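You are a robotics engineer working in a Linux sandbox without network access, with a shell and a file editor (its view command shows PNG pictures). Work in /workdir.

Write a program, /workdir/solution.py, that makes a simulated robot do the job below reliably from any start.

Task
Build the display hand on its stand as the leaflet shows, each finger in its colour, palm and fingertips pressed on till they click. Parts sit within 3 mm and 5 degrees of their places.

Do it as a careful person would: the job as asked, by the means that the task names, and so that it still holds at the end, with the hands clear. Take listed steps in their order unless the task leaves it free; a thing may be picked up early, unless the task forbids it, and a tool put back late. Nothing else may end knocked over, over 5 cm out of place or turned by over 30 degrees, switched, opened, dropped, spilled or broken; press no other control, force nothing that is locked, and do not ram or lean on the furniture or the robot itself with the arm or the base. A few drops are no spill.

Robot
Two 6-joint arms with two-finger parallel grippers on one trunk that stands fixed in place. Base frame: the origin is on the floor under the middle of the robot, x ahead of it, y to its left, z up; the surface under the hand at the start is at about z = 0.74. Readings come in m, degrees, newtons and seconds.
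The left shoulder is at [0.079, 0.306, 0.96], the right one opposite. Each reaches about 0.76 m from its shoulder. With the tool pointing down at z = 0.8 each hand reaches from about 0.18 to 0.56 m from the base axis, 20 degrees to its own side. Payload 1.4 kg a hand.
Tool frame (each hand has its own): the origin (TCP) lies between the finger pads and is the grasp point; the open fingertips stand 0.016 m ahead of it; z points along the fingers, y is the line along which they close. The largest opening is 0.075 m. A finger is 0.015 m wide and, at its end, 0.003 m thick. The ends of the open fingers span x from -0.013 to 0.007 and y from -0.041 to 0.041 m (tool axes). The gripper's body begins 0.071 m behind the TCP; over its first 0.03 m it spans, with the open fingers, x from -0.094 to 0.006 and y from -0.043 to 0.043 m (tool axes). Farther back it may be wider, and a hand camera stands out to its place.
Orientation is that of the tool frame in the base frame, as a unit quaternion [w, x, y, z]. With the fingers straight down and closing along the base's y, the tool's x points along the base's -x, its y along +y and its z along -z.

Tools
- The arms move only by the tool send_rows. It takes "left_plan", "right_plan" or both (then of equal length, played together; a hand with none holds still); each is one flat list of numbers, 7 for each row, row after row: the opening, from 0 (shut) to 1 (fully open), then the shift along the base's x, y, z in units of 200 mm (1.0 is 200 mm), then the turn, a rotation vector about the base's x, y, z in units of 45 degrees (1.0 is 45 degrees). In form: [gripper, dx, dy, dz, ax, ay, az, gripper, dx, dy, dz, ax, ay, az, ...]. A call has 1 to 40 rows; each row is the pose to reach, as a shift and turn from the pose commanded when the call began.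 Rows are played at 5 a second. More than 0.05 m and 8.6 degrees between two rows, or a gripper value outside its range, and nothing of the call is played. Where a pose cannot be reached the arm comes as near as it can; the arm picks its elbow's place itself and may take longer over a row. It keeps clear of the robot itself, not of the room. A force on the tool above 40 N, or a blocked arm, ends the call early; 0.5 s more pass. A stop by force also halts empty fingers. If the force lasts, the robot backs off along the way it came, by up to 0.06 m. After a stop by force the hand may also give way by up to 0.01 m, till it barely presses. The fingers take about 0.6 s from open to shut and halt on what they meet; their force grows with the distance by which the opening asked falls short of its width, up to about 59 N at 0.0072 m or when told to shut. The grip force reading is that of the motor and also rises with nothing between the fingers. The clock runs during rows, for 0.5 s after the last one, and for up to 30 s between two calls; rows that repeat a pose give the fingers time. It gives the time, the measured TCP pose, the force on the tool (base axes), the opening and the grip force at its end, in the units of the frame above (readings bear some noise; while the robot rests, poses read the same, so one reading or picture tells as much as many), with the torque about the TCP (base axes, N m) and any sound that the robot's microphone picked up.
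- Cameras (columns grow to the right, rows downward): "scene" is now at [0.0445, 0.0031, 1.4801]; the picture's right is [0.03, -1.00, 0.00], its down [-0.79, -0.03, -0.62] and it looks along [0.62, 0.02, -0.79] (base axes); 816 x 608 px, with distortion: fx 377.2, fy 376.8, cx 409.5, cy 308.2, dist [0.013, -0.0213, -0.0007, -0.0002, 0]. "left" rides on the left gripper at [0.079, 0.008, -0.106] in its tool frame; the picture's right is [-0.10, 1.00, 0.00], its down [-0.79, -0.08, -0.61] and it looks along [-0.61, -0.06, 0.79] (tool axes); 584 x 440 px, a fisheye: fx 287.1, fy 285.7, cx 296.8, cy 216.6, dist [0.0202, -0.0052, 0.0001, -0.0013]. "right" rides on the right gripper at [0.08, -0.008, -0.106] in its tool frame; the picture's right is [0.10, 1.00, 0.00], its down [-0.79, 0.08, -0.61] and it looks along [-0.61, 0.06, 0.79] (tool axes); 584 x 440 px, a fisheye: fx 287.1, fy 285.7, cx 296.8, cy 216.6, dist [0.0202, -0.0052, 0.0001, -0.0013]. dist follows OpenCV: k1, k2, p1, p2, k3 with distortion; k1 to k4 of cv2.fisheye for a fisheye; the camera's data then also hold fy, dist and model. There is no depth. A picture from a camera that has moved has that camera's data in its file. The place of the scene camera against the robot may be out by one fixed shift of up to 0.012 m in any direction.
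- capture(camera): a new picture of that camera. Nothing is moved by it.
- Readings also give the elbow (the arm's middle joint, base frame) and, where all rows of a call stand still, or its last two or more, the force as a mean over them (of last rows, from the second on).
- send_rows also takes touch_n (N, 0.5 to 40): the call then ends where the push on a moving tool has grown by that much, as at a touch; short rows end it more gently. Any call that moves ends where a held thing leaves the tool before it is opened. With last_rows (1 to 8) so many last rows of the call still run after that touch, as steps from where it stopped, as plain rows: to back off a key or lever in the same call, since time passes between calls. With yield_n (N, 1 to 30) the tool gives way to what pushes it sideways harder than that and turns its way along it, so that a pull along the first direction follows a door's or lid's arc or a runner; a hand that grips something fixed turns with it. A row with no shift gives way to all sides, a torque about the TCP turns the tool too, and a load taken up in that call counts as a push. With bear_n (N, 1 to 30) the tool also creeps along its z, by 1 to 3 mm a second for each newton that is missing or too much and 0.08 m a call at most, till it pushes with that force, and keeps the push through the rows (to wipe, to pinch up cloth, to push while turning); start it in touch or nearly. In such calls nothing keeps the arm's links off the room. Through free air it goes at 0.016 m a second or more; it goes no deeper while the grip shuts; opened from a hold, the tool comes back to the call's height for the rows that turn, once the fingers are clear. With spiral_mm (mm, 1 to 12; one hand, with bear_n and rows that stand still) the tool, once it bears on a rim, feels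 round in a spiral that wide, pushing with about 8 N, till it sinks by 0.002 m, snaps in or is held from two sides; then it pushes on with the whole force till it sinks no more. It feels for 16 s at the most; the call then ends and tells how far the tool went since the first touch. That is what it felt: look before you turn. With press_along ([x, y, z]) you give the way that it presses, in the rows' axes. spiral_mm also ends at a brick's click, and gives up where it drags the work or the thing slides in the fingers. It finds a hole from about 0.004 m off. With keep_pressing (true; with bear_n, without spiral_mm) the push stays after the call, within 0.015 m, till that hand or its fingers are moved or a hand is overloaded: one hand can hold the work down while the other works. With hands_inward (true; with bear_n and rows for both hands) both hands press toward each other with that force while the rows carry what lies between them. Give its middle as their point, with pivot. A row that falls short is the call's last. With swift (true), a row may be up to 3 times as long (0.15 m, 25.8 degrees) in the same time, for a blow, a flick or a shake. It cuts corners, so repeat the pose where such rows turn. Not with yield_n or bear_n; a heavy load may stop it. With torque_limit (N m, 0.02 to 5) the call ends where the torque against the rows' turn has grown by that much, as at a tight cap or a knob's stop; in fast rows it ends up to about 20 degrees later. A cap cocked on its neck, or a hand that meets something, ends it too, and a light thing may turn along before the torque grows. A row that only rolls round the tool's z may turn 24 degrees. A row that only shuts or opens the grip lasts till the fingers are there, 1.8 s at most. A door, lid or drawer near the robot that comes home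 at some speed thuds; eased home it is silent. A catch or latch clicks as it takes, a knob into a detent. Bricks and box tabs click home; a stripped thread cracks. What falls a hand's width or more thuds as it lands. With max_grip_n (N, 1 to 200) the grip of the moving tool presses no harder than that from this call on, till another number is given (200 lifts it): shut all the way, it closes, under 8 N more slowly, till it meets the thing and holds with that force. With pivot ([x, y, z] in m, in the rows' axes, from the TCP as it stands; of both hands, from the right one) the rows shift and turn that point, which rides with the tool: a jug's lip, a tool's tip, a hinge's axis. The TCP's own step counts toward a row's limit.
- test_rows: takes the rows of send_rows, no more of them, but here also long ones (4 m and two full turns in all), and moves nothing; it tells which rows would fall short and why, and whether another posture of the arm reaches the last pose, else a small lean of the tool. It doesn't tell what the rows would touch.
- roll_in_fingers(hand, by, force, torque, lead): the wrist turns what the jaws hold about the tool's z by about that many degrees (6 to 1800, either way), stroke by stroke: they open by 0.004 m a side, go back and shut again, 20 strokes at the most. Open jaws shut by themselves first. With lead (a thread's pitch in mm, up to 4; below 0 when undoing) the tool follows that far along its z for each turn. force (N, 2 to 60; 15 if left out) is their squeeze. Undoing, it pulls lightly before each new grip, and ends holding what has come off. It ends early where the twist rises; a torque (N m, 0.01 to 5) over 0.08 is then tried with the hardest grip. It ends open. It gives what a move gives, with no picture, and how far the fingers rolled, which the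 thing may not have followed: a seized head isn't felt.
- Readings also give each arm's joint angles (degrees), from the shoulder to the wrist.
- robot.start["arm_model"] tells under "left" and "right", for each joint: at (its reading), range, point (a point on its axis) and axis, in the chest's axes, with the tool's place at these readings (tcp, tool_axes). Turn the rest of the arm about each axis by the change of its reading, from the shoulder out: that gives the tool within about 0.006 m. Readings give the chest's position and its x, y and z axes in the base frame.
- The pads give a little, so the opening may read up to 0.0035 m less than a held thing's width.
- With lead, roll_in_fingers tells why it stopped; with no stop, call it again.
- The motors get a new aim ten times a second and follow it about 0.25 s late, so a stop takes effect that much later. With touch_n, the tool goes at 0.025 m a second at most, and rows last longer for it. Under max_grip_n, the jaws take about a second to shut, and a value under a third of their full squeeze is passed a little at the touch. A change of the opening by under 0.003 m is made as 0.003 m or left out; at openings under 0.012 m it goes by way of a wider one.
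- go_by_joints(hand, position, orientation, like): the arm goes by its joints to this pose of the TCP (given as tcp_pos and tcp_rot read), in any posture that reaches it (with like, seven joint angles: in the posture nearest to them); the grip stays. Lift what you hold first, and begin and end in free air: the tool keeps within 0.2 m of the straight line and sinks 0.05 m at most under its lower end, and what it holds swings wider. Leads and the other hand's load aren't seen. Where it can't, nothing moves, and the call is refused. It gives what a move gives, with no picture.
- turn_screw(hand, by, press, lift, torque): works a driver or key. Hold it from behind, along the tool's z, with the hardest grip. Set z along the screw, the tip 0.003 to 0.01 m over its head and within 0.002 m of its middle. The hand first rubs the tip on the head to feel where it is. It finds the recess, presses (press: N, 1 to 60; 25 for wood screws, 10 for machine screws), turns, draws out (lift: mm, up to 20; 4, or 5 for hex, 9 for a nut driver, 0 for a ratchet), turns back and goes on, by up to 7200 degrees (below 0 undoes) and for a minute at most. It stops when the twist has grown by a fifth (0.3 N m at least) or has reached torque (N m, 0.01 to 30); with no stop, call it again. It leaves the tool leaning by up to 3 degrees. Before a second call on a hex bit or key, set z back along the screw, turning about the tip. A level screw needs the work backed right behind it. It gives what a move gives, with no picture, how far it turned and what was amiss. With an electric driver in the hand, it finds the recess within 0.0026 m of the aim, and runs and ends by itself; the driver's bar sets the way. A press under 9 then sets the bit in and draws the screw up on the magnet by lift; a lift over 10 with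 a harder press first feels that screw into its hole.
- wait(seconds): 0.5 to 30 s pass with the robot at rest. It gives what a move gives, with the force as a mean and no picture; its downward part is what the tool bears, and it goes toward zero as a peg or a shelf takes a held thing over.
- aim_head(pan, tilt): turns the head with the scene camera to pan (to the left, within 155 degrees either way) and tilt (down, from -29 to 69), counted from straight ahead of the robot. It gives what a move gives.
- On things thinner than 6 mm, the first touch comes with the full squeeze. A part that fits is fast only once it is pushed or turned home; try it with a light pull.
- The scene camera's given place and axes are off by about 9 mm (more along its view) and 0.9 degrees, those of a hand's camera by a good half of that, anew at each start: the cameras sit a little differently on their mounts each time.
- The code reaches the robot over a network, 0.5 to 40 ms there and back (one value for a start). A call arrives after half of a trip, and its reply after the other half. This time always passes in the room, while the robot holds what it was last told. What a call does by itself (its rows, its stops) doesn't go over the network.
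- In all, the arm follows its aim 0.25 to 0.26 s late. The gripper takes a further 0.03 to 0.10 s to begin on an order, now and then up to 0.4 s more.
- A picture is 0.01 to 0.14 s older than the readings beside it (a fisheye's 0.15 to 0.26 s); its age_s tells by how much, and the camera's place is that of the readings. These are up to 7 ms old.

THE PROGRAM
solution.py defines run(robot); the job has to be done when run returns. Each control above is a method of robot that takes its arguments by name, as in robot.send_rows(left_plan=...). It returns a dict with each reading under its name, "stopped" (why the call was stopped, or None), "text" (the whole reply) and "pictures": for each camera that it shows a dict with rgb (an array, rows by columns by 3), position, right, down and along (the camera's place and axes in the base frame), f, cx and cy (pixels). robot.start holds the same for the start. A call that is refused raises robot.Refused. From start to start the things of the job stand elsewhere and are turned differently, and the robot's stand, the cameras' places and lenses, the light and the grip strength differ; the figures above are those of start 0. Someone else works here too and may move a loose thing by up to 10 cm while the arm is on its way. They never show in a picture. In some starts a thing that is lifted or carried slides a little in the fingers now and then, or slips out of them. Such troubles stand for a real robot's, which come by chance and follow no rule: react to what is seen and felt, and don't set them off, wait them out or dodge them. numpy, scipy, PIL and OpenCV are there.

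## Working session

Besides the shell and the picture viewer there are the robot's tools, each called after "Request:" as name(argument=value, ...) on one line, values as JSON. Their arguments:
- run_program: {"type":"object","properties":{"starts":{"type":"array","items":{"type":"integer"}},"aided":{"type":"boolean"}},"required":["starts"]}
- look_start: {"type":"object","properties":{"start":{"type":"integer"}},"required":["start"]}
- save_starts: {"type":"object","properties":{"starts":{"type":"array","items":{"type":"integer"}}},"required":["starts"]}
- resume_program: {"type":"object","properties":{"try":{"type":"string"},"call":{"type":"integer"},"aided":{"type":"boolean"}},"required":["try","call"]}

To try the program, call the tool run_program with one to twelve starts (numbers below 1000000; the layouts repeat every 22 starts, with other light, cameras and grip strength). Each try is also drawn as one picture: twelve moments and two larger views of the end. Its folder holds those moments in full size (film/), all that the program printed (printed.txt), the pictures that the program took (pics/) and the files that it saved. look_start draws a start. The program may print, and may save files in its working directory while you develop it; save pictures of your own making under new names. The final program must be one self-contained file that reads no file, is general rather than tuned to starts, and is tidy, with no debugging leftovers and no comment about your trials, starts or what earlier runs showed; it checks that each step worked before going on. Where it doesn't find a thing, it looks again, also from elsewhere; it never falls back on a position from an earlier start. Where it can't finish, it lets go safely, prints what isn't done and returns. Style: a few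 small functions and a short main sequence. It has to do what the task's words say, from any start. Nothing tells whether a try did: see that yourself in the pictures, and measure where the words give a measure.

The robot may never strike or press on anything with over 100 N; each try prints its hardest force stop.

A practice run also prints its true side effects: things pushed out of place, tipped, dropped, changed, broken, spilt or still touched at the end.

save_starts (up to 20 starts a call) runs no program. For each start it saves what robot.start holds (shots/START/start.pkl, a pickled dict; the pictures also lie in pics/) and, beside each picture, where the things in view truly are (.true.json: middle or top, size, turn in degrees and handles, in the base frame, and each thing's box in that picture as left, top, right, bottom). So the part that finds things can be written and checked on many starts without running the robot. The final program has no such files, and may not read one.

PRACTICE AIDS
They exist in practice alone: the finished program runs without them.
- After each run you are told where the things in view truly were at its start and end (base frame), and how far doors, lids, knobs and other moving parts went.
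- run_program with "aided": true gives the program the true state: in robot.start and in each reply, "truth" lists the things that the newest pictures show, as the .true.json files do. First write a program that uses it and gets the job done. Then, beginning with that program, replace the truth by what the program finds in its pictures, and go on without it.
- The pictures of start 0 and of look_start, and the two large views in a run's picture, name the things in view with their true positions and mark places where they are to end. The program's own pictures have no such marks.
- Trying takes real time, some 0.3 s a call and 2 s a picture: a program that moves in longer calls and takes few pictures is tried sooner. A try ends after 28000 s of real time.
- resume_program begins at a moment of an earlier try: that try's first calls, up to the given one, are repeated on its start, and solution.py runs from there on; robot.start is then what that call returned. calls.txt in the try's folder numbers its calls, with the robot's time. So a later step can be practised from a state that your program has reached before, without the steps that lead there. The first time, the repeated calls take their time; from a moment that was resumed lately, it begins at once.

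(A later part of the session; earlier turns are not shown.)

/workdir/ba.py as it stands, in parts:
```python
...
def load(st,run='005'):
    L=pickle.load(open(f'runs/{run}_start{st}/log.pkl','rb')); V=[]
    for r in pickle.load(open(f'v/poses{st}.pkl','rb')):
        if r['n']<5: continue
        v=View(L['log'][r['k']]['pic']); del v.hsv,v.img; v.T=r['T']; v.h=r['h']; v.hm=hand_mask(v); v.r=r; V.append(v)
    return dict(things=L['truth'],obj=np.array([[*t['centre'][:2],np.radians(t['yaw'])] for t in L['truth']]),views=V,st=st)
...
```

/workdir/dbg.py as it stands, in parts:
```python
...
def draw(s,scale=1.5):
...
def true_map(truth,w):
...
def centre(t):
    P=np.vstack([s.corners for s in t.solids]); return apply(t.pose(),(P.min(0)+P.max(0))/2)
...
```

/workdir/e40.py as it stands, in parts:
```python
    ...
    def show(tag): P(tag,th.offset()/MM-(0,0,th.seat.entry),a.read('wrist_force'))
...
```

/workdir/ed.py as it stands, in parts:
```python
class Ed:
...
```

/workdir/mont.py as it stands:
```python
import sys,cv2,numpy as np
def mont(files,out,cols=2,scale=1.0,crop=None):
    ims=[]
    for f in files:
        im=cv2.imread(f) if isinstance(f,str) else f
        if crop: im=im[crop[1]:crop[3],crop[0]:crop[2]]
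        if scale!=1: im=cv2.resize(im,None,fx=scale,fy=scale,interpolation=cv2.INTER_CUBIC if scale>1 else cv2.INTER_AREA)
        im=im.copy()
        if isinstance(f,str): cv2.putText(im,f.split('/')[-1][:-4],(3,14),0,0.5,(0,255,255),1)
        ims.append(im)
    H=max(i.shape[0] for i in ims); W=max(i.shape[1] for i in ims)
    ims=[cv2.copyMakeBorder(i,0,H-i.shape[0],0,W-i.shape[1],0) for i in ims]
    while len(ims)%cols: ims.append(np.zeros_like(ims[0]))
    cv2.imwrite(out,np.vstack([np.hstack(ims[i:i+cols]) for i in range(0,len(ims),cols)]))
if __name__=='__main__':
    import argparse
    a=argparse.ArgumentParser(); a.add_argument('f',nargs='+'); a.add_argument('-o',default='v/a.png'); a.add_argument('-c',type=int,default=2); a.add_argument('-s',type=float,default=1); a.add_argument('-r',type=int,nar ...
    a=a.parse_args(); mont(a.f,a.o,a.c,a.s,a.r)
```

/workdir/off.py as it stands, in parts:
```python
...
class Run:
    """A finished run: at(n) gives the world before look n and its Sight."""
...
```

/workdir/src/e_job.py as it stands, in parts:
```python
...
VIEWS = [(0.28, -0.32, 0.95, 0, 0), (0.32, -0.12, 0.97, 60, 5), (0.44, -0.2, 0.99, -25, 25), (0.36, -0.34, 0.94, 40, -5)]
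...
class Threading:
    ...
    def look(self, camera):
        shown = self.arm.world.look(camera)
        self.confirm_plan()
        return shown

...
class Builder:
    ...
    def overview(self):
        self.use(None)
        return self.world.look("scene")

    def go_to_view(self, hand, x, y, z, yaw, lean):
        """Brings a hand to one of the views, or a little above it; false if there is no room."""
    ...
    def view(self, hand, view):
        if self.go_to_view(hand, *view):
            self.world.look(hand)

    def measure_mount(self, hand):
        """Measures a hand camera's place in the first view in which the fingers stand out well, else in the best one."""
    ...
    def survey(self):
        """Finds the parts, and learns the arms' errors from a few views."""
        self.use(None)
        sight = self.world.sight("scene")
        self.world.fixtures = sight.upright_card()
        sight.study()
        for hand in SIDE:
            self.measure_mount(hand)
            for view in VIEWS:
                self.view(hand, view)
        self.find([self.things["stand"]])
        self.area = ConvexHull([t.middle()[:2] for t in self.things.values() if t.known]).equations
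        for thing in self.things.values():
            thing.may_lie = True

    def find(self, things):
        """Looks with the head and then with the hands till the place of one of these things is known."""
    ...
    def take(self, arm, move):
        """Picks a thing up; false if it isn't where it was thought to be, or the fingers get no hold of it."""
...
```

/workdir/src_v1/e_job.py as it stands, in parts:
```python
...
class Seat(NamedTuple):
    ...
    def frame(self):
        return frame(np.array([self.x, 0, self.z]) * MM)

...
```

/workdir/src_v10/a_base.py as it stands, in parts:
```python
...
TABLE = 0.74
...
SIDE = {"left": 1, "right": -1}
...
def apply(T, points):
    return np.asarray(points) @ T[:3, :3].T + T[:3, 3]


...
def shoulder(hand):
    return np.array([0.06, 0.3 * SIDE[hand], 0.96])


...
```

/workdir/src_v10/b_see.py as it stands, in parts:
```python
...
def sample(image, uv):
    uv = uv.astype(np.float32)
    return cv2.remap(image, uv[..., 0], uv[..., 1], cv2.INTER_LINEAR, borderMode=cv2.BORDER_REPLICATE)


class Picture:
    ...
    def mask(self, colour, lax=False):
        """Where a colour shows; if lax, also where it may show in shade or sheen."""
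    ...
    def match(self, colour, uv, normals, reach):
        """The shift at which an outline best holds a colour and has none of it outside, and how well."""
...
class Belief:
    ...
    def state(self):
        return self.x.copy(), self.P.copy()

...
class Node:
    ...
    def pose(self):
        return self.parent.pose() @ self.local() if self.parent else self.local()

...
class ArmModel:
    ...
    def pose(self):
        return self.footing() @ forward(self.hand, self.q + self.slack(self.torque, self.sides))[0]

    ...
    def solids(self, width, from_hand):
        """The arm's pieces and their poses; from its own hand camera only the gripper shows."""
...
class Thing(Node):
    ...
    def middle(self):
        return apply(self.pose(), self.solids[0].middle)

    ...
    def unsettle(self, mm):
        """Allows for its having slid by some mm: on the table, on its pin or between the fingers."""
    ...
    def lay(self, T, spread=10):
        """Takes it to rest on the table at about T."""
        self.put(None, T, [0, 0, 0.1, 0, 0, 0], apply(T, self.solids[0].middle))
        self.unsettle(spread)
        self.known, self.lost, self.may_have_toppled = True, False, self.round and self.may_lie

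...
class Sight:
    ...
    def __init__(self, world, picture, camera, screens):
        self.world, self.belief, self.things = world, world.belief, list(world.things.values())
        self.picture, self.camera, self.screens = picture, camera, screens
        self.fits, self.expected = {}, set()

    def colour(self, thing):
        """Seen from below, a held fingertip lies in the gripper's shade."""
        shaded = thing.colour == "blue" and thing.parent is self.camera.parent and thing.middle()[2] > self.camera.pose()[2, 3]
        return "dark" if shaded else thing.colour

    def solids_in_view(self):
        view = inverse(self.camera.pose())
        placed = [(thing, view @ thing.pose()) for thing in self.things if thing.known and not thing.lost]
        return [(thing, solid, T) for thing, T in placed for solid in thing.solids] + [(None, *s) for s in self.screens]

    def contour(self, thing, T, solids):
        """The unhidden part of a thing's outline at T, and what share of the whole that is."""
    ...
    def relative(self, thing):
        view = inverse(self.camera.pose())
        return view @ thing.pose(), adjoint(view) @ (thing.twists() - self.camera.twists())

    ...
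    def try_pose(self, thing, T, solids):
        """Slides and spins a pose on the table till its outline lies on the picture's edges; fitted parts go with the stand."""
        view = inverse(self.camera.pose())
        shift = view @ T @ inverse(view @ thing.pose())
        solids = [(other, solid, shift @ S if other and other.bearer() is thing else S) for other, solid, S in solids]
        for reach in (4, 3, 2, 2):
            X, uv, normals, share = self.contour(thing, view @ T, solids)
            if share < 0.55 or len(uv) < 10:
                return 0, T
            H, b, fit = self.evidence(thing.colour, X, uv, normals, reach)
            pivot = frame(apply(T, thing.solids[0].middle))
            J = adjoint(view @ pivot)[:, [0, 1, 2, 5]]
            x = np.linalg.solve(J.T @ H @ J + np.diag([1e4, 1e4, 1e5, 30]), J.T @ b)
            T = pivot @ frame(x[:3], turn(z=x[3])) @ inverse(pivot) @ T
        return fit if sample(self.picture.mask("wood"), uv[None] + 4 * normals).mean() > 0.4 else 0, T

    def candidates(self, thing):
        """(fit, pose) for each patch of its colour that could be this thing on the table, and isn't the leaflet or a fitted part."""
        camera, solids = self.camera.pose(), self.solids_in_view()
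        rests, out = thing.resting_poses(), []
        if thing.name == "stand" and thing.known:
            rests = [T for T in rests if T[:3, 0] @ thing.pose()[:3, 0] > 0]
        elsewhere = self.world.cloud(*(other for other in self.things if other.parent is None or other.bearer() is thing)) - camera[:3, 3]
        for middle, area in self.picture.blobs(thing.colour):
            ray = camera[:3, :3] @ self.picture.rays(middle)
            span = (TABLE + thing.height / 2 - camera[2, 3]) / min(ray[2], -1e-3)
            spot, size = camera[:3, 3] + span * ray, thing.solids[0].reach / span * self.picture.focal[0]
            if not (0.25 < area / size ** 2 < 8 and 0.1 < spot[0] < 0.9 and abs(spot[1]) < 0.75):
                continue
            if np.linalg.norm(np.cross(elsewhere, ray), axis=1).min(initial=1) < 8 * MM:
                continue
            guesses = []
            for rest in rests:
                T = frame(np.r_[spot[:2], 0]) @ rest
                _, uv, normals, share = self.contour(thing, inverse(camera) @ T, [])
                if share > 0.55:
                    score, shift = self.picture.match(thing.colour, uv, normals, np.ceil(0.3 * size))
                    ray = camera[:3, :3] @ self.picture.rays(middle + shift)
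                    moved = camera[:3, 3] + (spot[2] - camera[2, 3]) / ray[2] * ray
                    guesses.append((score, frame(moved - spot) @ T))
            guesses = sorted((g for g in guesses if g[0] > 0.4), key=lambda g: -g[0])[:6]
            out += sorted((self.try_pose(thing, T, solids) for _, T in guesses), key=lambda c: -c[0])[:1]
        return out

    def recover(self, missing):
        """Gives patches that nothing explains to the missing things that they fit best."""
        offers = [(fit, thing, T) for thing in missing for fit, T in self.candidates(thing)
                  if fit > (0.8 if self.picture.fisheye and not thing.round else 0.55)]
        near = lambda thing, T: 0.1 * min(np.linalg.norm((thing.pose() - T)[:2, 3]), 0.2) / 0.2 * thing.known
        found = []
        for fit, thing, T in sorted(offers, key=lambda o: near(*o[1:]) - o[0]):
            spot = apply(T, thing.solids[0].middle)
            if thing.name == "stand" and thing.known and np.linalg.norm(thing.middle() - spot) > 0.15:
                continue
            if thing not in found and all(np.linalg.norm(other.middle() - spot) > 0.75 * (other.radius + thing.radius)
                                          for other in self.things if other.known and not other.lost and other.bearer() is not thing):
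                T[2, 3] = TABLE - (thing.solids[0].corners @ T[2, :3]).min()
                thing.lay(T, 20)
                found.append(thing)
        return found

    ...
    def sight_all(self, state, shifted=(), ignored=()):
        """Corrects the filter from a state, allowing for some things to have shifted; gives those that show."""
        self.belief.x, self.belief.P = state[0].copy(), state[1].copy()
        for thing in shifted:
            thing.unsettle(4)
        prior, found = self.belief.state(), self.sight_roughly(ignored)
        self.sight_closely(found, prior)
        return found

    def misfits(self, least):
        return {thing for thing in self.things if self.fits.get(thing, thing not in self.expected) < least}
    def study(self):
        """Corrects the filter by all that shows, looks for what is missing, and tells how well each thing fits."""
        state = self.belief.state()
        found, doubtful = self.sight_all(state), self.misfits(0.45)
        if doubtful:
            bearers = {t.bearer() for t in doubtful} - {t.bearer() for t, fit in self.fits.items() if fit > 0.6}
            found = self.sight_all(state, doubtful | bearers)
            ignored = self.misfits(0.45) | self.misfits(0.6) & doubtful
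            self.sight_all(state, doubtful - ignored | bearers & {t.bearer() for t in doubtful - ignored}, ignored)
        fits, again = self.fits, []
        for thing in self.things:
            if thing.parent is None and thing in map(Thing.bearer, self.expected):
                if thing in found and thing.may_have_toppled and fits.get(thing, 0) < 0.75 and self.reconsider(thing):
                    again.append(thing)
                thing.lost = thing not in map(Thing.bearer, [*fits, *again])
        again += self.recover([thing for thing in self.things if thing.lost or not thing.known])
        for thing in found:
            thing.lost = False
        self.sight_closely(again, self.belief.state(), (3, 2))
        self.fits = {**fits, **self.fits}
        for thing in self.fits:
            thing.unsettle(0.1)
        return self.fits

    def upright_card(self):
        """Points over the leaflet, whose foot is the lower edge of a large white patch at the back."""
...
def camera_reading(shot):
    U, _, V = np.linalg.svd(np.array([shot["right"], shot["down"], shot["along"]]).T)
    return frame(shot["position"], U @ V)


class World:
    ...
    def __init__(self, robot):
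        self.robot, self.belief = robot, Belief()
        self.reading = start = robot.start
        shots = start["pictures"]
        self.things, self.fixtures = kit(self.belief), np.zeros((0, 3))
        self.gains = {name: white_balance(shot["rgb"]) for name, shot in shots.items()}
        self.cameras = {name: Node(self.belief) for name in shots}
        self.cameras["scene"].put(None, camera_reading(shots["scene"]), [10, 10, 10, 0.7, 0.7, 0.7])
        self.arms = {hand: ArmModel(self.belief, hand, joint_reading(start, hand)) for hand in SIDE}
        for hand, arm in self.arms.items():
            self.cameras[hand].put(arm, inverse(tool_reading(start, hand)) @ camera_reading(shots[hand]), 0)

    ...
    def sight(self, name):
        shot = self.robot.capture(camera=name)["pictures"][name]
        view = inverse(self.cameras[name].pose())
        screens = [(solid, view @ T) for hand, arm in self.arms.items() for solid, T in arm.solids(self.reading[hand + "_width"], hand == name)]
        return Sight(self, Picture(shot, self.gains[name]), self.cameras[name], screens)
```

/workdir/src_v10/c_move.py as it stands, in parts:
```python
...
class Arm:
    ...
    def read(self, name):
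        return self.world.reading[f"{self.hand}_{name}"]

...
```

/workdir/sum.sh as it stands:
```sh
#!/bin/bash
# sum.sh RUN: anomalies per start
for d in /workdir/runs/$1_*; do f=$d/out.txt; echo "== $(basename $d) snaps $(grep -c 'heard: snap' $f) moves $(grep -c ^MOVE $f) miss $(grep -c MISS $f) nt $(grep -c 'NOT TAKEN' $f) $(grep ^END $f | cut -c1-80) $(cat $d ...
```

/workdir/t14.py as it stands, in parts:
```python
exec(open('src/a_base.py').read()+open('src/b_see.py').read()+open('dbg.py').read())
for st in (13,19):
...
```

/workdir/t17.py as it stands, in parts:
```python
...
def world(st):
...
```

```bash
cd /workdir && cat > p1.py <<'EOF'
from ed import Ed
e=Ed('src/b_see.py')
e('''        self.fits, self.expected = {}, set()

    def colour(self, thing):
        """Seen from below, a held fingertip lies in the gripper's shade."""
        shaded = thing.colour == "blue" and thing.parent is self.camera.parent and thing.middle()[2] > self.camera.pose()[2, 3]
        return "dark" if shaded else thing.colour
''','''        self.fits, self.expected, self.shaded = {}, set(), []

    def in_shade(self, thing):
        """Seen from below, a held fingertip mostly stands out by its darkness rather than by its colour."""
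        if thing.colour != "blue" or thing.parent is not self.camera.parent or thing.middle()[2] < self.camera.pose()[2, 3]:
            return False
        _, uv, normals, _ = self.contour(thing, self.relative(thing)[0], self.solids_in_view())
        return len(uv) > 0 and self.picture.match("dark", uv, normals, 10)[0] > self.picture.match("blue", uv, normals, 10)[0] - 0.25

    def colour(self, thing):
        return "dark" if thing in self.shaded else thing.colour
''')
e('''        """Corrects the filter from a state, allowing for some things to have shifted; gives those that show."""
        self.belief.x, self.belief.P = state[0].copy(), state[1].copy()
        for thing in shifted:
            thing.unsettle(4)
''','''        """Corrects the filter from a state, allowing for some things to have shifted; gives those that show.

        Only a hand's own camera is near enough to tell that a thing has slid in its fingers.
        """
        self.belief.x, self.belief.P = state[0].copy(), state[1].copy()
        for thing in shifted:
            if thing.parent is self.camera.parent or not isinstance(thing.parent, ArmModel):
                thing.unsettle(4)
''')
e('''        state = self.belief.state()
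        found, doubtful''','''        state, self.shaded = self.belief.state(), list(filter(self.in_shade, self.things))
        found, doubtful''')
e('''                T[2, 3] = TABLE - (thing.solids[0].corners @ T[2, :3]).min()
                thing.lay(T, 20)
''','''                ray, sunk = spot - self.camera.pose()[:3, 3], TABLE - apply(T, thing.solids[0].corners)[:, 2].min()
                thing.lay(frame(sunk / ray[2] * ray) @ T, 20)
''')
e('''            if not (0.25 < area / size ** 2 < 8 and 0.1 < spot[0] < 0.9 and abs(spot[1]) < 0.75):
''','''            if not (0.25 < area / size ** 2 < 8 and spot[0] > 0.1 and any(np.linalg.norm(spot - shoulder(h)) < 0.8 for h in SIDE)):
''')
e('''        return fit if sample(self.picture.mask("wood"), uv[None] + 4 * normals).mean() > 0.4 else 0, T
''','''        wood = sample(self.picture.mask("wood"), uv[None] + 4 * normals).mean()
        return fit * np.interp(wood, (0.35, 0.4, 0.7), (0, 0.85, 1)), T
''')
e('''camera_reading(shots["scene"]), [10, 10, 10, 0.7, 0.7, 0.7])''','''camera_reading(shots["scene"]), [10, 10, 14, 0.7, 0.7, 0.7])''')
e=Ed('src/e_job.py')
e('''        if self.go_to_view(hand, *view):
            self.world.look(hand)
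''','''        return self.world.look(hand) if self.go_to_view(hand, *view) else {}
''')
e('''        """Finds the parts, and learns the arms' errors from a few views."""
''','''        """Finds the parts, and learns the arms' errors from a few views; what no hand camera confirms is sought anew."""
''')
e('''        sight.study()
        for hand in SIDE:
            self.measure_mount(hand)
            for view in VIEWS:
                self.view(hand, view)
        self.find([self.things["stand"]])
''','''        sight.study()
        confirmed = set()
        for hand in SIDE:
            self.measure_mount(hand)
            confirmed.update(thing for view in VIEWS for thing, fit in self.view(hand, view).items() if fit > 0.6)
        for thing in self.things.values():
            thing.known = thing in confirmed
        self.overview()
        self.find([self.things["stand"]])
''')
EOF
PYTHONPATH=. python3 p1.py; export OMP_NUM_THREADS=1; (python3 t63.py 0 > o0.txt & python3 t63.py 1 > o1.txt; wait); cat o0.txt o1.txt | cut -c1-230; sed -n 268,297p src/b_see.py
```

```text
030_start20 ERR KeyError('scene')
032_start16 ERR KeyError('scene')
034_start32  [] unknown ['long red segment'] low [] [ 7.49 -3.91 -5.75]
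035_start40 WRONG ['short green segment', 'palm'] unknown ['stand', 'cuff', 'wrist ring'] low [] [ 12.83  -0.22 -20.39]
037_start54  [] unknown ['long red segment'] low [] [ 7.43  4.63 -6.31]
053_start182  [] unknown ['cuff', 'wrist ring', 'short yellow segment'] low [] [ 10.33  -3.43 -28.51]
47 [2. 8. 0.] 0.9452608977950727
031_start7 ERR KeyError('scene')
033_start5 ERR KeyError('scene')
035_start37 WRONG ['wrist ring'] unknown [] low [] [ 6.71 -4.72 -5.25]
036_start46  [] unknown ['stand', 'cuff'] low [] [  9.19   0.58 -24.91]
042_start76  [] unknown ['long red segment'] low [] [-1.23  1.58 10.84]
043_start98  [] unknown ['long red segment'] low [] [-1.58  2.29  0.89]
053_start186  [] unknown ['long red segment'] low [] [ 1.86  0.13 -0.09]
46 [1. 5. 0.] 0.9455014044263875
        if q is None or not exact:
            return None if q is None else q - self.slack(0, 0)
        torque = gravity_torque(self.hand, q)
        return q - self.slack(torque, self.sides_at(q - self.slack(torque, self.sides)))


class Thing(Node):
    """A part of the kit. Its frame lies under its middle, with z up as it stands in the finished hand."""

    def __init__(self, belief, name, colour, solids):
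        super().__init__(belief)
        self.name, self.colour, self.solids = name, colour, solids
        self.skin = np.vstack([solid.skin() for solid in solids])
        self.radius, self.height = solids[0].corners[:, 1].max(), solids[0].corners[:, 2].max()
        self.round, self.weight = len(solids) == 1, PALM_WEIGHT * (name == "palm")
        self.known = self.lost = False
        self.may_lie, self.may_have_toppled, self.failures = colour == "blue", False, []

    def middle(self):
        return apply(self.pose(), self.solids[0].middle)

    def bearer(self):
        """The stand for a fitted part, else the thing itself."""
        return self.parent.bearer() if isinstance(self.parent, Thing) else self

    def gap(self):
        """How far a fitted part shows above its seat."""
        return self.local()[2, 3] - self.pivot[2, 3]

    def lies(self):
```

```bash
cd /workdir && cat > t65.py <<'EOF'
exec(open('off.py').read())
for name in sys.argv[1:]:
    r=Run(name); sn,call,cam=pickle.load(open(f'{r.dir}/snap/001.pkl','rb'))
    w=r.w; w.take(r.log[call-1][2]); r.call=call
    s=w.sight('scene'); w.fixtures=s.upright_card()
    for n in('stand','wrist ring'): print(name,n,[(round(float(f),2),apply(T,w.things[n].solids[0].middle).round(3)) for f,T in s.candidates(w.things[n])])
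    for k in range(2):
        f=s.study(); m=true_map(r.start['truth'],w)
        print(' ',k,{n:((centre(w.things[n])-t['centre'])*1000).round() for n,t in m.items() if w.things[n].known and np.linalg.norm(centre(w.things[n])-t['centre'])>.035},[t.name for t in w.things.values() if not t.known])
        if k==0: cv2.imwrite(f'v/f_{name[-2:]}.jpg',draw(s,1))
EOF
OMP_NUM_THREADS=1 python3 t65.py 035_start40 035_start37 036_start46 034_start32 053_start182; python3 mont.py v/f_40.jpg v/f_37.jpg v/f_46.jpg v/f_32.jpg -c 2 -s 1 -o v/a.png
```

```text
035_start40 stand [(0.28, array([ 0.48, -0.09,  0.76]))]
035_start40 wrist ring [(0.44, array([ 0.49, -0.24,  0.75]))]
  0 {'short red segment': array([35.,  8.,  0.]), 'long yellow segment': array([40., -1.,  0.]), 'short yellow segment': array([38.,  4., -0.]), 'short green segment': array([44., -2.,  0.]), 'palm': array([39., -7.,  0.]), 'fingertip 3': array([38.,  8., -0.]), 'fingertip 1': array([37.,  2., -0.]), 'fingertip 5': array([35.,  6., -0.]), 'fingertip 2': array([38., -2., -0.])} ['stand', 'cuff', 'wrist ring']
  1 {'long yellow segment': array([36.,  2.,  0.]), 'short green segment': array([39.,  1.,  0.]), 'palm': array([36., -1., -0.]), 'fingertip 3': array([35.,  5., -0.]), 'fingertip 2': array([36.,  2., -0.])} []
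035_start37 stand [(0.9, array([ 0.36, -0.13,  0.76]))]
035_start37 wrist ring [(0.81, array([ 0.41, -0.5 ,  0.75]))]
  0 {'wrist ring': array([ 28., -29.,   0.]), 'long red segment': array([ 27., -24.,   0.]), 'long yellow segment': array([ 27., -27.,  -0.]), 'short green segment': array([ 28., -26.,   0.]), 'long purple segment': array([ 28., -24.,   0.]), 'short purple segment': array([ 26., -24.,   0.]), 'palm': array([ 31., -25.,   0.]), 'fingertip 2': array([ 27., -25.,  -0.])} []
  1 {'wrist ring': array([ 27., -28.,   0.]), 'long red segment': array([ 26., -24.,   0.]), 'long yellow segment': array([ 27., -26.,  -0.]), 'short green segment': array([ 27., -25.,   0.]), 'long purple segment': array([ 27., -24.,   0.]), 'palm': array([ 30., -24.,   0.]), 'fingertip 2': array([ 26., -24.,  -0.])} []
036_start46 stand [(0.47, array([0.28, 0.2 , 0.77]))]
036_start46 wrist ring [(0.6, array([ 0.34, -0.32,  0.75]))]
  0 {} ['stand', 'cuff']
  1 {} []
034_start32 stand [(0.86, array([ 0.49, -0.01,  0.75]))]
034_start32 wrist ring [(0.87, array([0.59, 0.17, 0.75]))]
  0 {} ['long red segment']
  1 {} ['long red segment']
053_start182 stand [(0.63, array([0.49, 0.05, 0.77]))]
053_start182 wrist ring [(0.46, array([ 0.34, -0.04,  0.75]))]
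  0 {} ['cuff', 'wrist ring', 'short yellow segment']
  1 {} []
```

View /workdir/v/a.png

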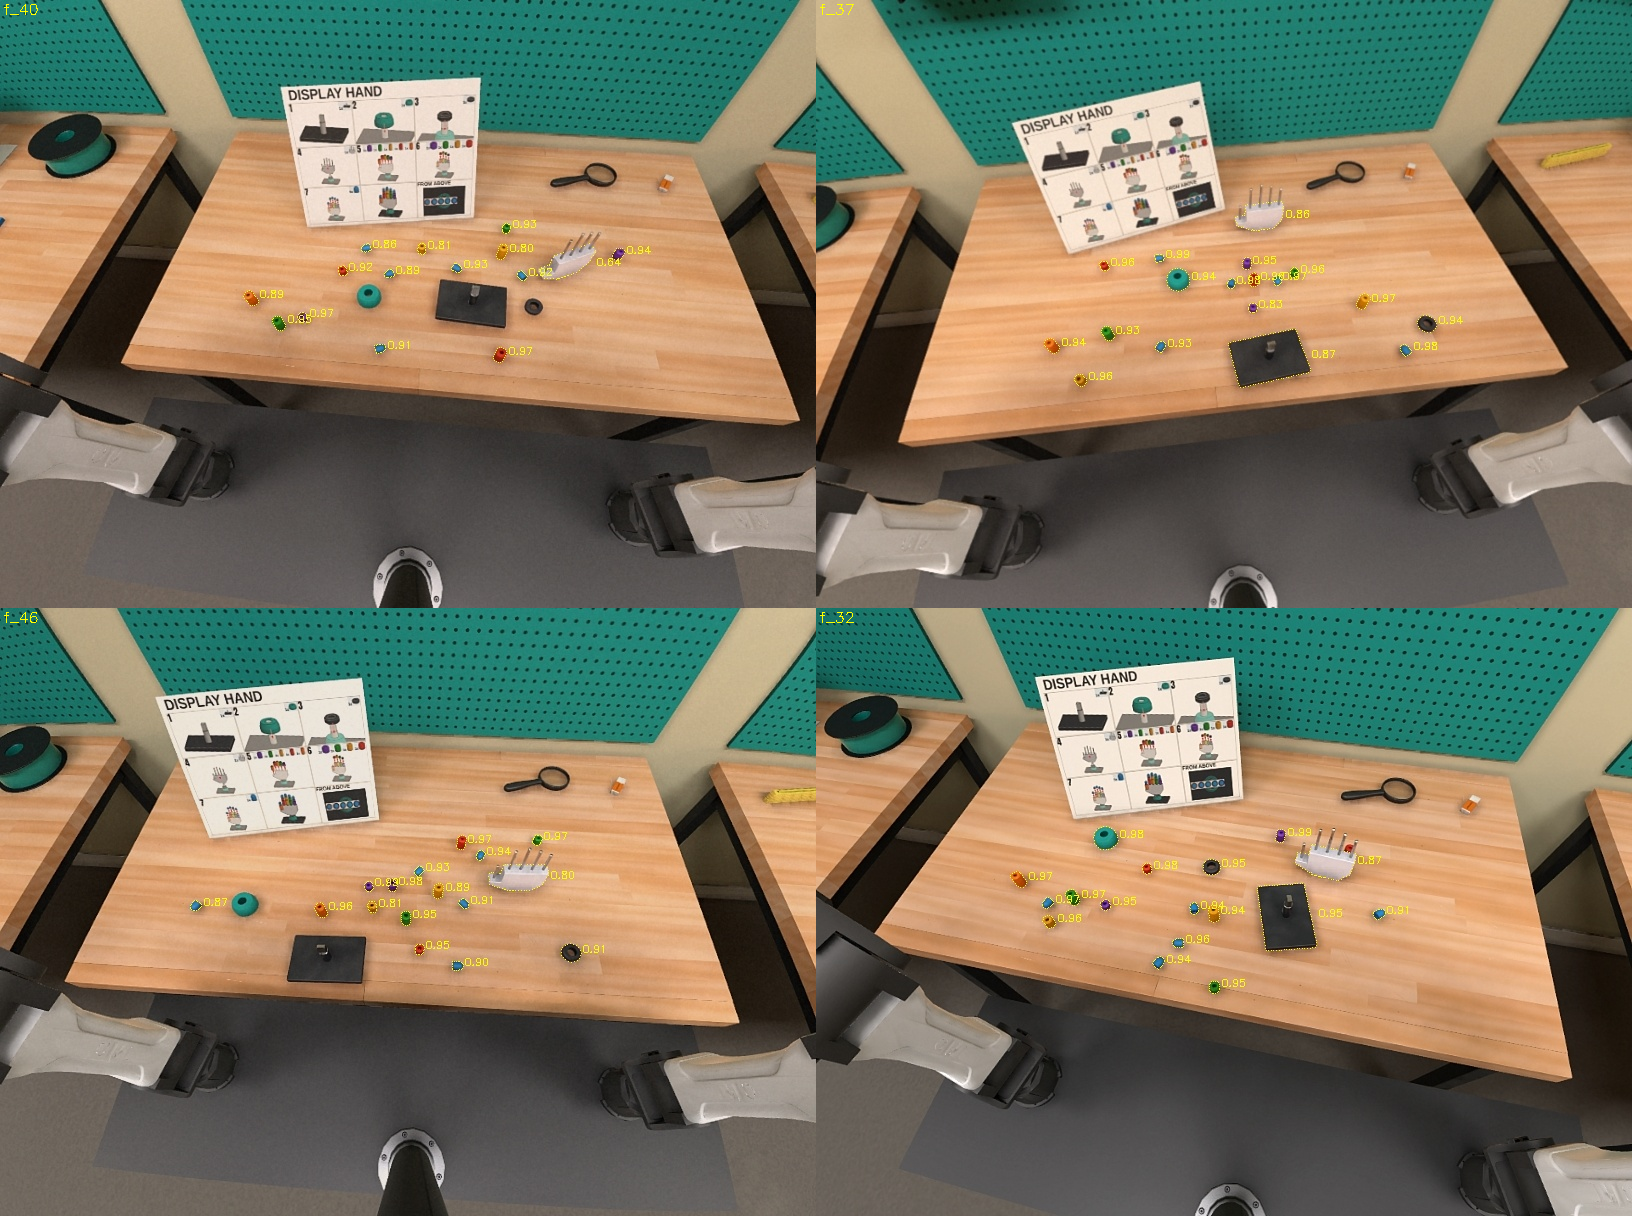

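```bash
cd /workdir && cat > p2.py <<'EOF'
from ed import Ed
e=Ed('src/e_job.py')
e('''        sight.study()
        confirmed = set()
''','''        for _ in range(2):  # what shows in the first pass corrects the camera for the second
            sight.study()
        confirmed = set()
''')
EOF
PYTHONPATH=. python3 p2.py; ./mk.sh
```

```text
(no output)
```

Request:
run_program(starts=[182,173,40,46,32,166], aided=true)

```text
start 182: the program ran to its end; ended at 826 s after 482 calls; force stops 0; side effects: none; picture: runs/054_start182/film.png
truly, at the start (base frame, m): hand stand middle [0.493, 0.051, 0.777], turned 136.0 degrees; cuff middle [0.448, 0.212, 0.752], turned 66.0 degrees; wrist ring middle [0.336, -0.036, 0.747], turned 174.0 degrees; long finger segment middle [0.3, -0.228, 0.757], turned 94.0 degrees; long finger segment middle [0.351, -0.114, 0.755], turned -161.0 degrees; short finger segment middle [0.399, 0.298, 0.749], turned 156.0 degrees; long finger segment middle [0.527, -0.313, 0.758], turned 173.0 degrees; short finger segment middle [0.384, 0.4, 0.751], turned 86.0 degrees; long finger segment middle [0.556, 0.346, 0.756], turned -24.0 degrees; short finger segment middle [0.613, -0.061, 0.749], turned -94.0 degrees; long finger segment middle [0.479, -0.116, 0.752], turned -136.0 degrees; short finger segment middle [0.278, 0.037, 0.747], turned -178.0 degrees; palm middle [0.555, -0.124, 0.809], turned -82.0 degrees; fingertip middle [0.335, 0.075, 0.749], turned -103.0 degrees; fingertip middle [0.453, -0.203, 0.749], turned -15.0 degrees; fingertip middle [0.342, 0.275, 0.749], turned 38.0 degrees
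truly, at the end (base frame, m): hand stand middle [0.493, 0.051, 0.777], turned 136.0 degrees; cuff middle [0.493, 0.052, 0.766], turned 158.0 degrees; wrist ring middle [0.493, 0.051, 0.785], turned -57.0 degrees; long finger segment middle [0.448, 0.094, 0.846], turned 137.0 degrees; long finger segment middle [0.467, 0.076, 0.878], turned -128.0 degrees; short finger segment middle [0.467, 0.076, 0.903], turned 112.0 degrees; long finger segment middle [0.484, 0.06, 0.881], turned -173.0 degrees; short finger segment middle [0.484, 0.06, 0.91], turned 23.0 degrees; long finger segment middle [0.502, 0.043, 0.879], turned -68.0 degrees; short finger segment middle [0.501, 0.043, 0.904], turned -30.0 degrees; long finger segment middle [0.519, 0.026, 0.875], turned -135.0 degrees; short finger segment middle [0.519, 0.026, 0.895], turned -160.0 degrees; palm middle [0.484, 0.06, 0.862], turned -44.0 degrees; fingertip middle [0.467, 0.076, 0.922], turned 135.0 degrees; fingertip middle [0.519, 0.026, 0.914], turned -90.0 degrees; fingertip middle [0.448, 0.094, 0.873], turned 136.0 degrees

start 173: the program ran to its end; ended at 1050 s after 555 calls; force stops 0; side effects: none; picture: runs/054_start173/film.png
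truly, at the start (base frame, m): hand stand middle [0.496, 0.037, 0.777], turned -90.0 degrees; cuff middle [0.351, -0.005, 0.752], turned -38.0 degrees; wrist ring middle [0.386, -0.289, 0.747], turned -121.0 degrees; long finger segment middle [0.591, -0.003, 0.757], turned -61.0 degrees; long finger segment middle [0.371, -0.118, 0.755], turned -37.0 degrees; short finger segment middle [0.606, 0.153, 0.749], turned 46.0 degrees; long finger segment middle [0.318, -0.389, 0.758], turned 37.0 degrees; short finger segment middle [0.426, 0.164, 0.751], turned -174.0 degrees; long finger segment middle [0.461, 0.282, 0.756], turned 34.0 degrees; short finger segment middle [0.493, -0.154, 0.749], turned 90.0 degrees; long finger segment middle [0.516, -0.101, 0.752], turned 176.0 degrees; short finger segment middle [0.352, 0.393, 0.747], turned -130.0 degrees; palm middle [0.671, -0.056, 0.809], turned -100.0 degrees; fingertip middle [0.478, 0.362, 0.749], turned -121.0 degrees; fingertip middle [0.513, 0.15, 0.749], turned -176.0 degrees; fingertip middle [0.644, 0.299, 0.749], turned 106.0 degrees
truly, at the end (base frame, m): hand stand middle [0.496, 0.037, 0.777], turned -90.0 degrees; cuff middle [0.497, 0.037, 0.766], turned -124.0 degrees; wrist ring middle [0.496, 0.037, 0.785], turned -75.0 degrees; long finger segment middle [0.496, 0.098, 0.846], turned -122.0 degrees; long finger segment middle [0.497, 0.072, 0.878], turned -35.0 degrees; short finger segment middle [0.496, 0.073, 0.903], turned 10.0 degrees; long finger segment middle [0.496, 0.049, 0.881], turned 55.0 degrees; short finger segment middle [0.496, 0.049, 0.91], turned -176.0 degrees; long finger segment middle [0.497, 0.024, 0.879], turned -28.0 degrees; short finger segment middle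 [0.496, 0.025, 0.904], turned 134.0 degrees; long finger segment middle [0.497, 0.001, 0.875], turned -145.0 degrees; short finger segment middle [0.497, 0.001, 0.895], turned -175.0 degrees; palm middle [0.496, 0.049, 0.862], turned -90.0 degrees; fingertip middle [0.496, 0.073, 0.922], turned 88.0 degrees; fingertip middle [0.496, 0.025, 0.924], turned -136.0 degrees; fingertip middle [0.496, 0.049, 0.931], turned -75.0 degrees

start 40: the program ran to its end; ended at 795 s after 498 calls; force stops 0; side effects: none; picture: runs/054_start40/film.png
truly, at the start (base frame, m): hand stand middle [0.45, -0.093, 0.777], turned 86.0 degrees; cuff middle [0.447, 0.134, 0.752], turned -163.0 degrees; wrist ring middle [0.453, -0.228, 0.747], turned 97.0 degrees; long finger segment middle [0.414, 0.389, 0.757], turned 153.0 degrees; long finger segment middle [0.329, -0.15, 0.755], turned 173.0 degrees; short finger segment middle [0.51, 0.205, 0.749], turned 123.0 degrees; long finger segment middle [0.59, -0.162, 0.758], turned -90.0 degrees; short finger segment middle [0.589, 0.027, 0.751], turned -102.0 degrees; long finger segment middle [0.36, 0.312, 0.756], turned -24.0 degrees; short finger segment middle [0.671, -0.176, 0.749], turned 132.0 degrees; short finger segment middle [0.383, 0.269, 0.747], turned -43.0 degrees; palm middle [0.552, -0.295, 0.809], turned -63.0 degrees; fingertip middle [0.58, 0.161, 0.749], turned 110.0 degrees; fingertip middle [0.54, -0.059, 0.749], turned -120.0 degrees; fingertip middle [0.511, 0.097, 0.749], turned 119.0 degrees; fingertip middle [0.533, -0.206, 0.749], turned 36.0 degrees
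truly, at the end (base frame, m): hand stand middle [0.45, -0.093, 0.777], turned 86.0 degrees; cuff middle [0.45, -0.092, 0.766], turned 180.0 degrees; wrist ring middle [0.45, -0.093, 0.785], turned 48.0 degrees; long finger segment middle [0.454, -0.032, 0.846], turned 74.0 degrees; long finger segment middle [0.452, -0.058, 0.878], turned 169.0 degrees; short finger segment middle [0.453, -0.057, 0.903], turned 75.0 degrees; long finger segment middle [0.451, -0.081, 0.881], turned -50.0 degrees; short finger segment middle [0.451, -0.081, 0.91], turned -105.0 degrees; long finger segment middle [0.449, -0.105, 0.879], turned -120.0 degrees; short finger segment middle [0.449, -0.105, 0.904], turned -171.0 degrees; long finger segment middle [0.448, -0.129, 0.875], turned 45.0 degrees; short finger segment middle [0.448, -0.129, 0.895], turned -55.0 degrees; palm middle [0.451, -0.08, 0.862], turned -94.0 degrees; fingertip middle [0.449, -0.105, 0.924], turned -106.0 degrees; fingertip middle [0.448, -0.129, 0.913], turned -111.0 degrees; fingertip middle [0.452, -0.057, 0.922], turned 69.0 degrees

start 46: the program ran to its end; ended at 734 s after 465 calls; force stops 0; side effects: none; picture: runs/054_start46/film.png
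truly, at the start (base frame, m): hand stand middle [0.28, 0.19, 0.777], turned -88.0 degrees; cuff middle [0.395, 0.394, 0.752], turned -140.0 degrees; wrist ring middle [0.324, -0.311, 0.747], turned -162.0 degrees; long finger segment middle [0.387, 0.221, 0.757], turned -164.0 degrees; long finger segment middle [0.593, -0.085, 0.755], turned 12.0 degrees; short finger segment middle [0.311, 0.003, 0.749], turned 37.0 degrees; long finger segment middle [0.45, -0.032, 0.758], turned 74.0 degrees; short finger segment middle [0.404, 0.112, 0.751], turned -128.0 degrees; long finger segment middle [0.379, 0.036, 0.756], turned -85.0 degrees; short finger segment middle [0.616, -0.271, 0.749], turned -129.0 degrees; long finger segment middle [0.463, 0.072, 0.752], turned 67.0 degrees; short finger segment middle [0.459, 0.126, 0.747], turned -92.0 degrees; palm middle [0.484, -0.202, 0.809], turned -88.0 degrees; fingertip middle [0.506, 0.015, 0.749], turned 143.0 degrees; fingertip middle [0.56, -0.13, 0.749], turned 157.0 degrees; fingertip middle [0.383, 0.502, 0.749], turned 151.0 degrees
truly, at the end (base frame, m): hand stand middle [0.28, 0.19, 0.777], turned -88.0 degrees; cuff middle [0.28, 0.191, 0.766], turned 152.0 degrees; wrist ring middle [0.28, 0.19, 0.785], turned -68.0 degrees; long finger segment middle [0.278, 0.252, 0.846], turned -103.0 degrees; long finger segment middle [0.279, 0.227, 0.878], turned 72.0 degrees; short finger segment middle [0.279, 0.227, 0.903], turned -9.0 degrees; long finger segment middle [0.279, 0.203, 0.881], turned 38.0 degrees; short finger segment middle [0.279, 0.202, 0.91], turned -93.0 degrees; long finger segment middle [0.281, 0.179, 0.879], turned -97.0 degrees; short finger segment middle [0.281, 0.178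, 0.904], turned -34.0 degrees; long finger segment middle [0.282, 0.155, 0.875], turned 83.0 degrees; short finger segment middle [0.282, 0.154, 0.895], turned -172.0 degrees; palm middle [0.279, 0.203, 0.862], turned -88.0 degrees; fingertip middle [0.278, 0.252, 0.874], turned 90.0 degrees; fingertip middle [0.281, 0.179, 0.924], turned -60.0 degrees; fingertip middle [0.279, 0.226, 0.922], turned 90.0 degrees

start 32: the program ran to its end; ended at 719 s after 471 calls; force stops 0; side effects: none; picture: runs/054_start32/film.png
truly, at the start (base frame, m): hand stand middle [0.468, -0.011, 0.777], turned 16.0 degrees; cuff middle [0.598, 0.429, 0.752], turned 179.0 degrees; wrist ring middle [0.564, 0.167, 0.747], turned 39.0 degrees; long finger segment middle [0.443, 0.57, 0.757], turned 80.0 degrees; short finger segment middle [0.53, 0.307, 0.749], turned 76.0 degrees; long finger segment middle [0.438, 0.133, 0.758], turned 160.0 degrees; short finger segment middle [0.358, 0.462, 0.751], turned 145.0 degrees; long finger segment middle [0.422, 0.436, 0.756], turned -11.0 degrees; short finger segment middle [0.286, 0.098, 0.749], turned 114.0 degrees; long finger segment middle [0.679, 0.029, 0.752], turned -161.0 degrees; short finger segment middle [0.422, 0.365, 0.747], turned 153.0 degrees; palm middle [0.6, -0.073, 0.809], turned -96.0 degrees; fingertip middle [0.363, 0.19, 0.749], turned 100.0 degrees; fingertip middle [0.451, 0.179, 0.749], turned 23.0 degrees; fingertip middle [0.401, 0.487, 0.749], turned 164.0 degrees; fingertip middle [0.51, -0.2, 0.749], turned -49.0 degrees
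truly, at the end (base frame, m): hand stand middle [0.468, -0.011, 0.777], turned 16.0 degrees; cuff middle [0.468, -0.011, 0.766], turned 117.0 degrees; wrist ring middle [0.468, -0.011, 0.785], turned -12.0 degrees; long finger segment middle [0.409, -0.029, 0.846], turned 36.0 degrees; long finger segment middle [0.434, -0.021, 0.878], turned -63.0 degrees; short finger segment middle [0.433, -0.021, 0.903], turned 17.0 degrees; long finger segment middle [0.457, -0.014, 0.881], turned 143.0 degrees; short finger segment middle [0.457, -0.015, 0.91], turned 69.0 degrees; long finger segment middle [0.48, -0.008, 0.879], turned -41.0 degrees; short finger segment middle [0.48, -0.008, 0.904], turned 62.0 degrees; long finger segment middle [0.503, -0.001, 0.875], turned -114.0 degrees; short finger segment middle [0.503, -0.001, 0.895], turned 138.0 degrees; palm middle [0.456, -0.015, 0.862], turned 16.0 degrees; fingertip middle [0.48, -0.008, 0.924], turned -160.0 degrees; fingertip middle [0.434, -0.021, 0.922], turned 150.0 degrees; fingertip middle [0.503, -0.001, 0.913], turned 75.0 degrees

start 166: the program ran to its end; ended at 791 s after 479 calls; force stops 0; side effects: none; picture: runs/054_start166/film.png
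truly, at the start (base frame, m): hand stand middle [0.527, 0.083, 0.777], turned 178.0 degrees; cuff middle [0.417, 0.22, 0.752], turned 95.0 degrees; wrist ring middle [0.332, 0.283, 0.747], turned -110.0 degrees; long finger segment middle [0.43, 0.386, 0.757], turned 48.0 degrees; long finger segment middle [0.401, -0.221, 0.755], turned 42.0 degrees; short finger segment middle [0.245, 0.412, 0.749], turned -99.0 degrees; long finger segment middle [0.356, -0.295, 0.758], turned 45.0 degrees; short finger segment middle [0.475, 0.283, 0.751], turned -75.0 degrees; long finger segment middle [0.319, 0.415, 0.756], turned 67.0 degrees; short finger segment middle [0.588, -0.112, 0.749], turned -96.0 degrees; long finger segment middle [0.476, -0.161, 0.752], turned 103.0 degrees; short finger segment middle [0.405, 0.122, 0.747], turned 87.0 degrees; palm middle [0.473, -0.052, 0.809], turned -64.0 degrees; fingertip middle [0.406, 0.051, 0.749], turned -165.0 degrees; fingertip middle [0.308, -0.178, 0.749], turned 70.0 degrees; fingertip middle [0.293, 0.124, 0.749], turned 125.0 degrees
truly, at the end (base frame, m): hand stand middle [0.526, 0.083, 0.777], turned 178.0 degrees; cuff middle [0.526, 0.083, 0.766], turned 77.0 degrees; wrist ring middle [0.526, 0.084, 0.785], turned 116.0 degrees; long finger segment middle [0.465, 0.085, 0.846], turned 5.0 degrees; long finger segment middle [0.49, 0.084, 0.878], turned 75.0 degrees; short finger segment middle [0.49, 0.085, 0.903], turned 83.0 degrees; long finger segment middle [0.514, 0.084, 0.881], turned 107.0 degrees; short finger segment middle [0.515, 0.083, 0.91], turned -75.0 degrees; long finger segment middle [0.538, 0.083, 0.879], turned -10.0 degrees; long finger segment middle [0.562, 0.082, 0.875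], turned 152.0 degrees; palm middle [0.514, 0.084, 0.862], turned -2.0 degrees; fingertip middle [0.538, 0.083, 0.924], turned 179.0 degrees; fingertip middle [0.465, 0.085, 0.873], turned -135.0 degrees; fingertip middle [0.514, 0.084, 0.931], turned 163.0 degrees; fingertip middle [0.49, 0.084, 0.922], turned -139.0 degrees; fingertip middle [0.562, 0.082, 0.913], turned 176.0 degrees
```

```bash
cd /workdir; ./sum.sh 054 | cut -c1-200; head -22 runs/054_start182/out.txt | cut -c1-160; for r in runs/054_*; do awk -v r=$r '/^MOVE/{tip=($2=="fingertip" && $5=="seat")} tip && /look/ && /held/ && $5!="s"{n++; if($0~/held 0.00/)z++} END{print r,n,z+0}' $r/out.txt; grep -A1 -m1 OVERVIEW $r/out.txt; done
```

```text
== 054_start166 snaps 6 moves 19 miss 0 nt 0 END [] 
== 054_start173 snaps 6 moves 24 miss 0 nt 3 END [] 
== 054_start182 snaps 6 moves 19 miss 0 nt 0 END [] 
== 054_start32 snaps 6 moves 17 miss 0 nt 0 END [] 
== 054_start40 snaps 6 moves 20 miss 0 nt 0 END [] 
== 054_start46 snaps 6 moves 21 miss 0 nt 2 END [] 
  look 1 call 3 s 16 min 0.78 d 0.0 0.00 lost ['cuff', 'wrist ring']
  look 2 call 3 s 18 min 0.83 d 0.0 0.00
  mount left fit 0.77 [ 2.69 -0.91  3.44]
  mount left fit 0.77 [ 2.69 -0.91  3.44]
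  mount left fit 0.77 [ 2.69 -0.91  3.44]
  look 3 call 7 l 10 min 0.78 d 10.0 2.43
  look 4 call 9 l 9 min 0.72 d 3.0 0.67
  look 5 call 11 l 7 min 0.75 d 2.9 0.42
  look 6 call 13 l 7 min 0.92 d 0.7 0.26
  mount right fit 0.79 [ 0.18 -3.28  2.19]
  mount right fit 0.79 [ 0.18 -3.28  2.19]
  mount right fit 0.79 [ 0.18 -3.28  2.19]
  look 7 call 18 r 9 min 0.90 d 3.5 4.36
  look 8 call 20 r 12 min 0.80 d 12.8 1.04
  look 9 call 22 r 5 min 0.82 d 1.1 0.06
  look 10 call 24 r 9 min 0.78 d 1.8 0.44
 OVERVIEW []
  look 11 call 26 s 18 min 0.81 d 0.0 0.00
MOVE cuff l0 seat 0 cost 0.1 0.4 h 0 from [0.45 0.21] call 26
  look 12 call 28 l 9 min 0.46 d 3.8 0.44
  look 13 call 30 l 6 min 0.77 d 1.1 0.22
   nudge [0.73] rot 0.3
runs/054_start166 21 5
 OVERVIEW []
  look 11 call 28 s 18 min 0.88 d 0.0 0.00
runs/054_start173 21 6
 OVERVIEW []
  look 11 call 26 s 18 min 0.89 d 0.0 0.00
runs/054_start182 21 0
 OVERVIEW []
  look 11 call 26 s 18 min 0.81 d 0.0 0.00
runs/054_start32 21 0
 OVERVIEW []
  look 11 call 26 s 17 min 0.91 d 0.0 0.00
runs/054_start40 19 2
 OVERVIEW []
  look 11 call 26 s 18 min 0.79 d 0.0 0.00
runs/054_start46 20 1
 OVERVIEW []
  look 11 call 26 s 18 min 0.78 d 0.0 0.00
```

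```bash
cd /workdir && for r in 173 46; do echo == $r; grep -B6 -A4 "NOT TAKEN" runs/054_start$r/out.txt | cut -c1-150; done | head -120
```

```text
== 173
  SEATED wrist ring [-0.08 -0.01 -0.6 ] call 89
   true wrist ring [496.  36. 785.] yaw -75.0 tilt 0 z [778. 792.] | est-true [-10.21   5.75  -0.53] tilt 0.1
  look 33 call 93 l 13 min 0.56 d 0.4 0.21
  seen [] z [37.88] fit [0.65]
MOVE palm r40 seat 0 cost 1.1 0.6 h 0 from [ 0.66 -0.07] call 93
  look 34 call 97 r 4 min 0.63 d 4.6 0.91
  NOT TAKEN width 0.0366
  NOW palm [ 0.66 -0.06  0.77] [0. 0. 1.] 
   true palm [671. -56. 809.] yaw -100.0 tilt 0 z [740. 879.] | est-true [-4.08  7.41  0.32] tilt 0.0
MOVE palm l70 stop[ 0.32 -0.22]up cost 0.4 3.2 h 0 from [ 0.66 -0.06] call 97
  look 35 call 102 l 0 min 0.00 d 0.0 0.00
  look 36 call 103 s 6 min 0.82 d 0.0 0.00
  look 37 call 104 l 0 min 0.00 d 0.0 0.00
  NOT TAKEN width 0.0518
  NOW palm [ 0.66 -0.06  0.77] [0. 0. 1.] 
   true palm [671. -56. 809.] yaw -100.0 tilt 0 z [740. 879.] | est-true [-4.    7.46  0.32] tilt 0.0
MOVE palm r50 stop[ 0.32 -0.22]up cost 0.4 3.4 h 0 from [ 0.66 -0.06] call 104
  look 38 call 109 r 0 min 0.00 d 0.0 0.00
  look 39 call 110 s 15 min 0.85 d 0.0 0.00
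  NOT TAKEN width 0.0366
  NOW palm [ 0.66 -0.07  0.77] [0. 0. 1.] 
   true palm [671. -56. 809.] yaw -100.0 tilt 0 z [740. 879.] | est-true [-9.64  2.84  0.32] tilt 0.0
MOVE palm r50 stop[ 0.32 -0.22]up cost 0.4 3.4 h 0 from [ 0.66 -0.07] call 110
  look 40 call 112 r 1 min 0.73 d 1.1 0.19
== 46
  look 9 call 22 r 6 min 0.77 d 1.9 0.10
  look 10 call 24 r 4 min 0.81 d 2.2 0.57
 OVERVIEW []
  look 11 call 26 s 18 min 0.78 d 0.0 0.00
MOVE cuff l0 seat 0 cost 0.1 0.1 h 0 from [0.4 0.4] call 26
  look 12 call 28 l 4 min 0.91 d 2.5 0.20
  NOT TAKEN width 0
  NOW cuff [0.41 0.42 0.75] [0. 0. 1.] 
   true cuff [409. 446. 752.] yaw -138.0 tilt 0 z [740. 764.] | est-true [ -2.48 -27.2   -0.  ] tilt 0.0
MOVE cuff l0 seat 0 cost 0.1 0.1 h 0 from [0.41 0.42] call 28
  look 13 call 30 l 4 min 0.90 d 0.7 0.17
  NOT TAKEN width 0
  NOW cuff [0.42 0.45 0.75] [0. 0. 1.] 
   true cuff [410. 447. 752.] yaw -138.0 tilt 0 z [740. 764.] | est-true [ 5.03  6.24 -0.  ] tilt 0.0
MOVE cuff l0 seat 0 cost 0.1 0.1 h 0 from [0.42 0.45] call 30
  look 14 call 32 l 2 min 0.87 d 0.5 0.03
```

```bash
cd /workdir && cat src/*.py > solution.py && python3 -m py_compile solution.py && cp solution.py final_v11.py && rm -rf src_v11 && cp -r src src_v11 && (python3 -m pyflakes solution.py 2>/dev/null; grep -n "print(\|open(\|truth\|pickle" solution.py); wc -l solution.py
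```

```text
1607:                print(f"The {thing.name} sticks on its pin and may not be home.")
1648:                print(f"The {part.name} went onto its pin but doesn't show in the pictures.")
1765:        print(f"Stopped: {trouble}. Not fitted: {', '.join(seat.part for seat in builder.empty(sum(steps, [])))}.")
1767 solution.py
```

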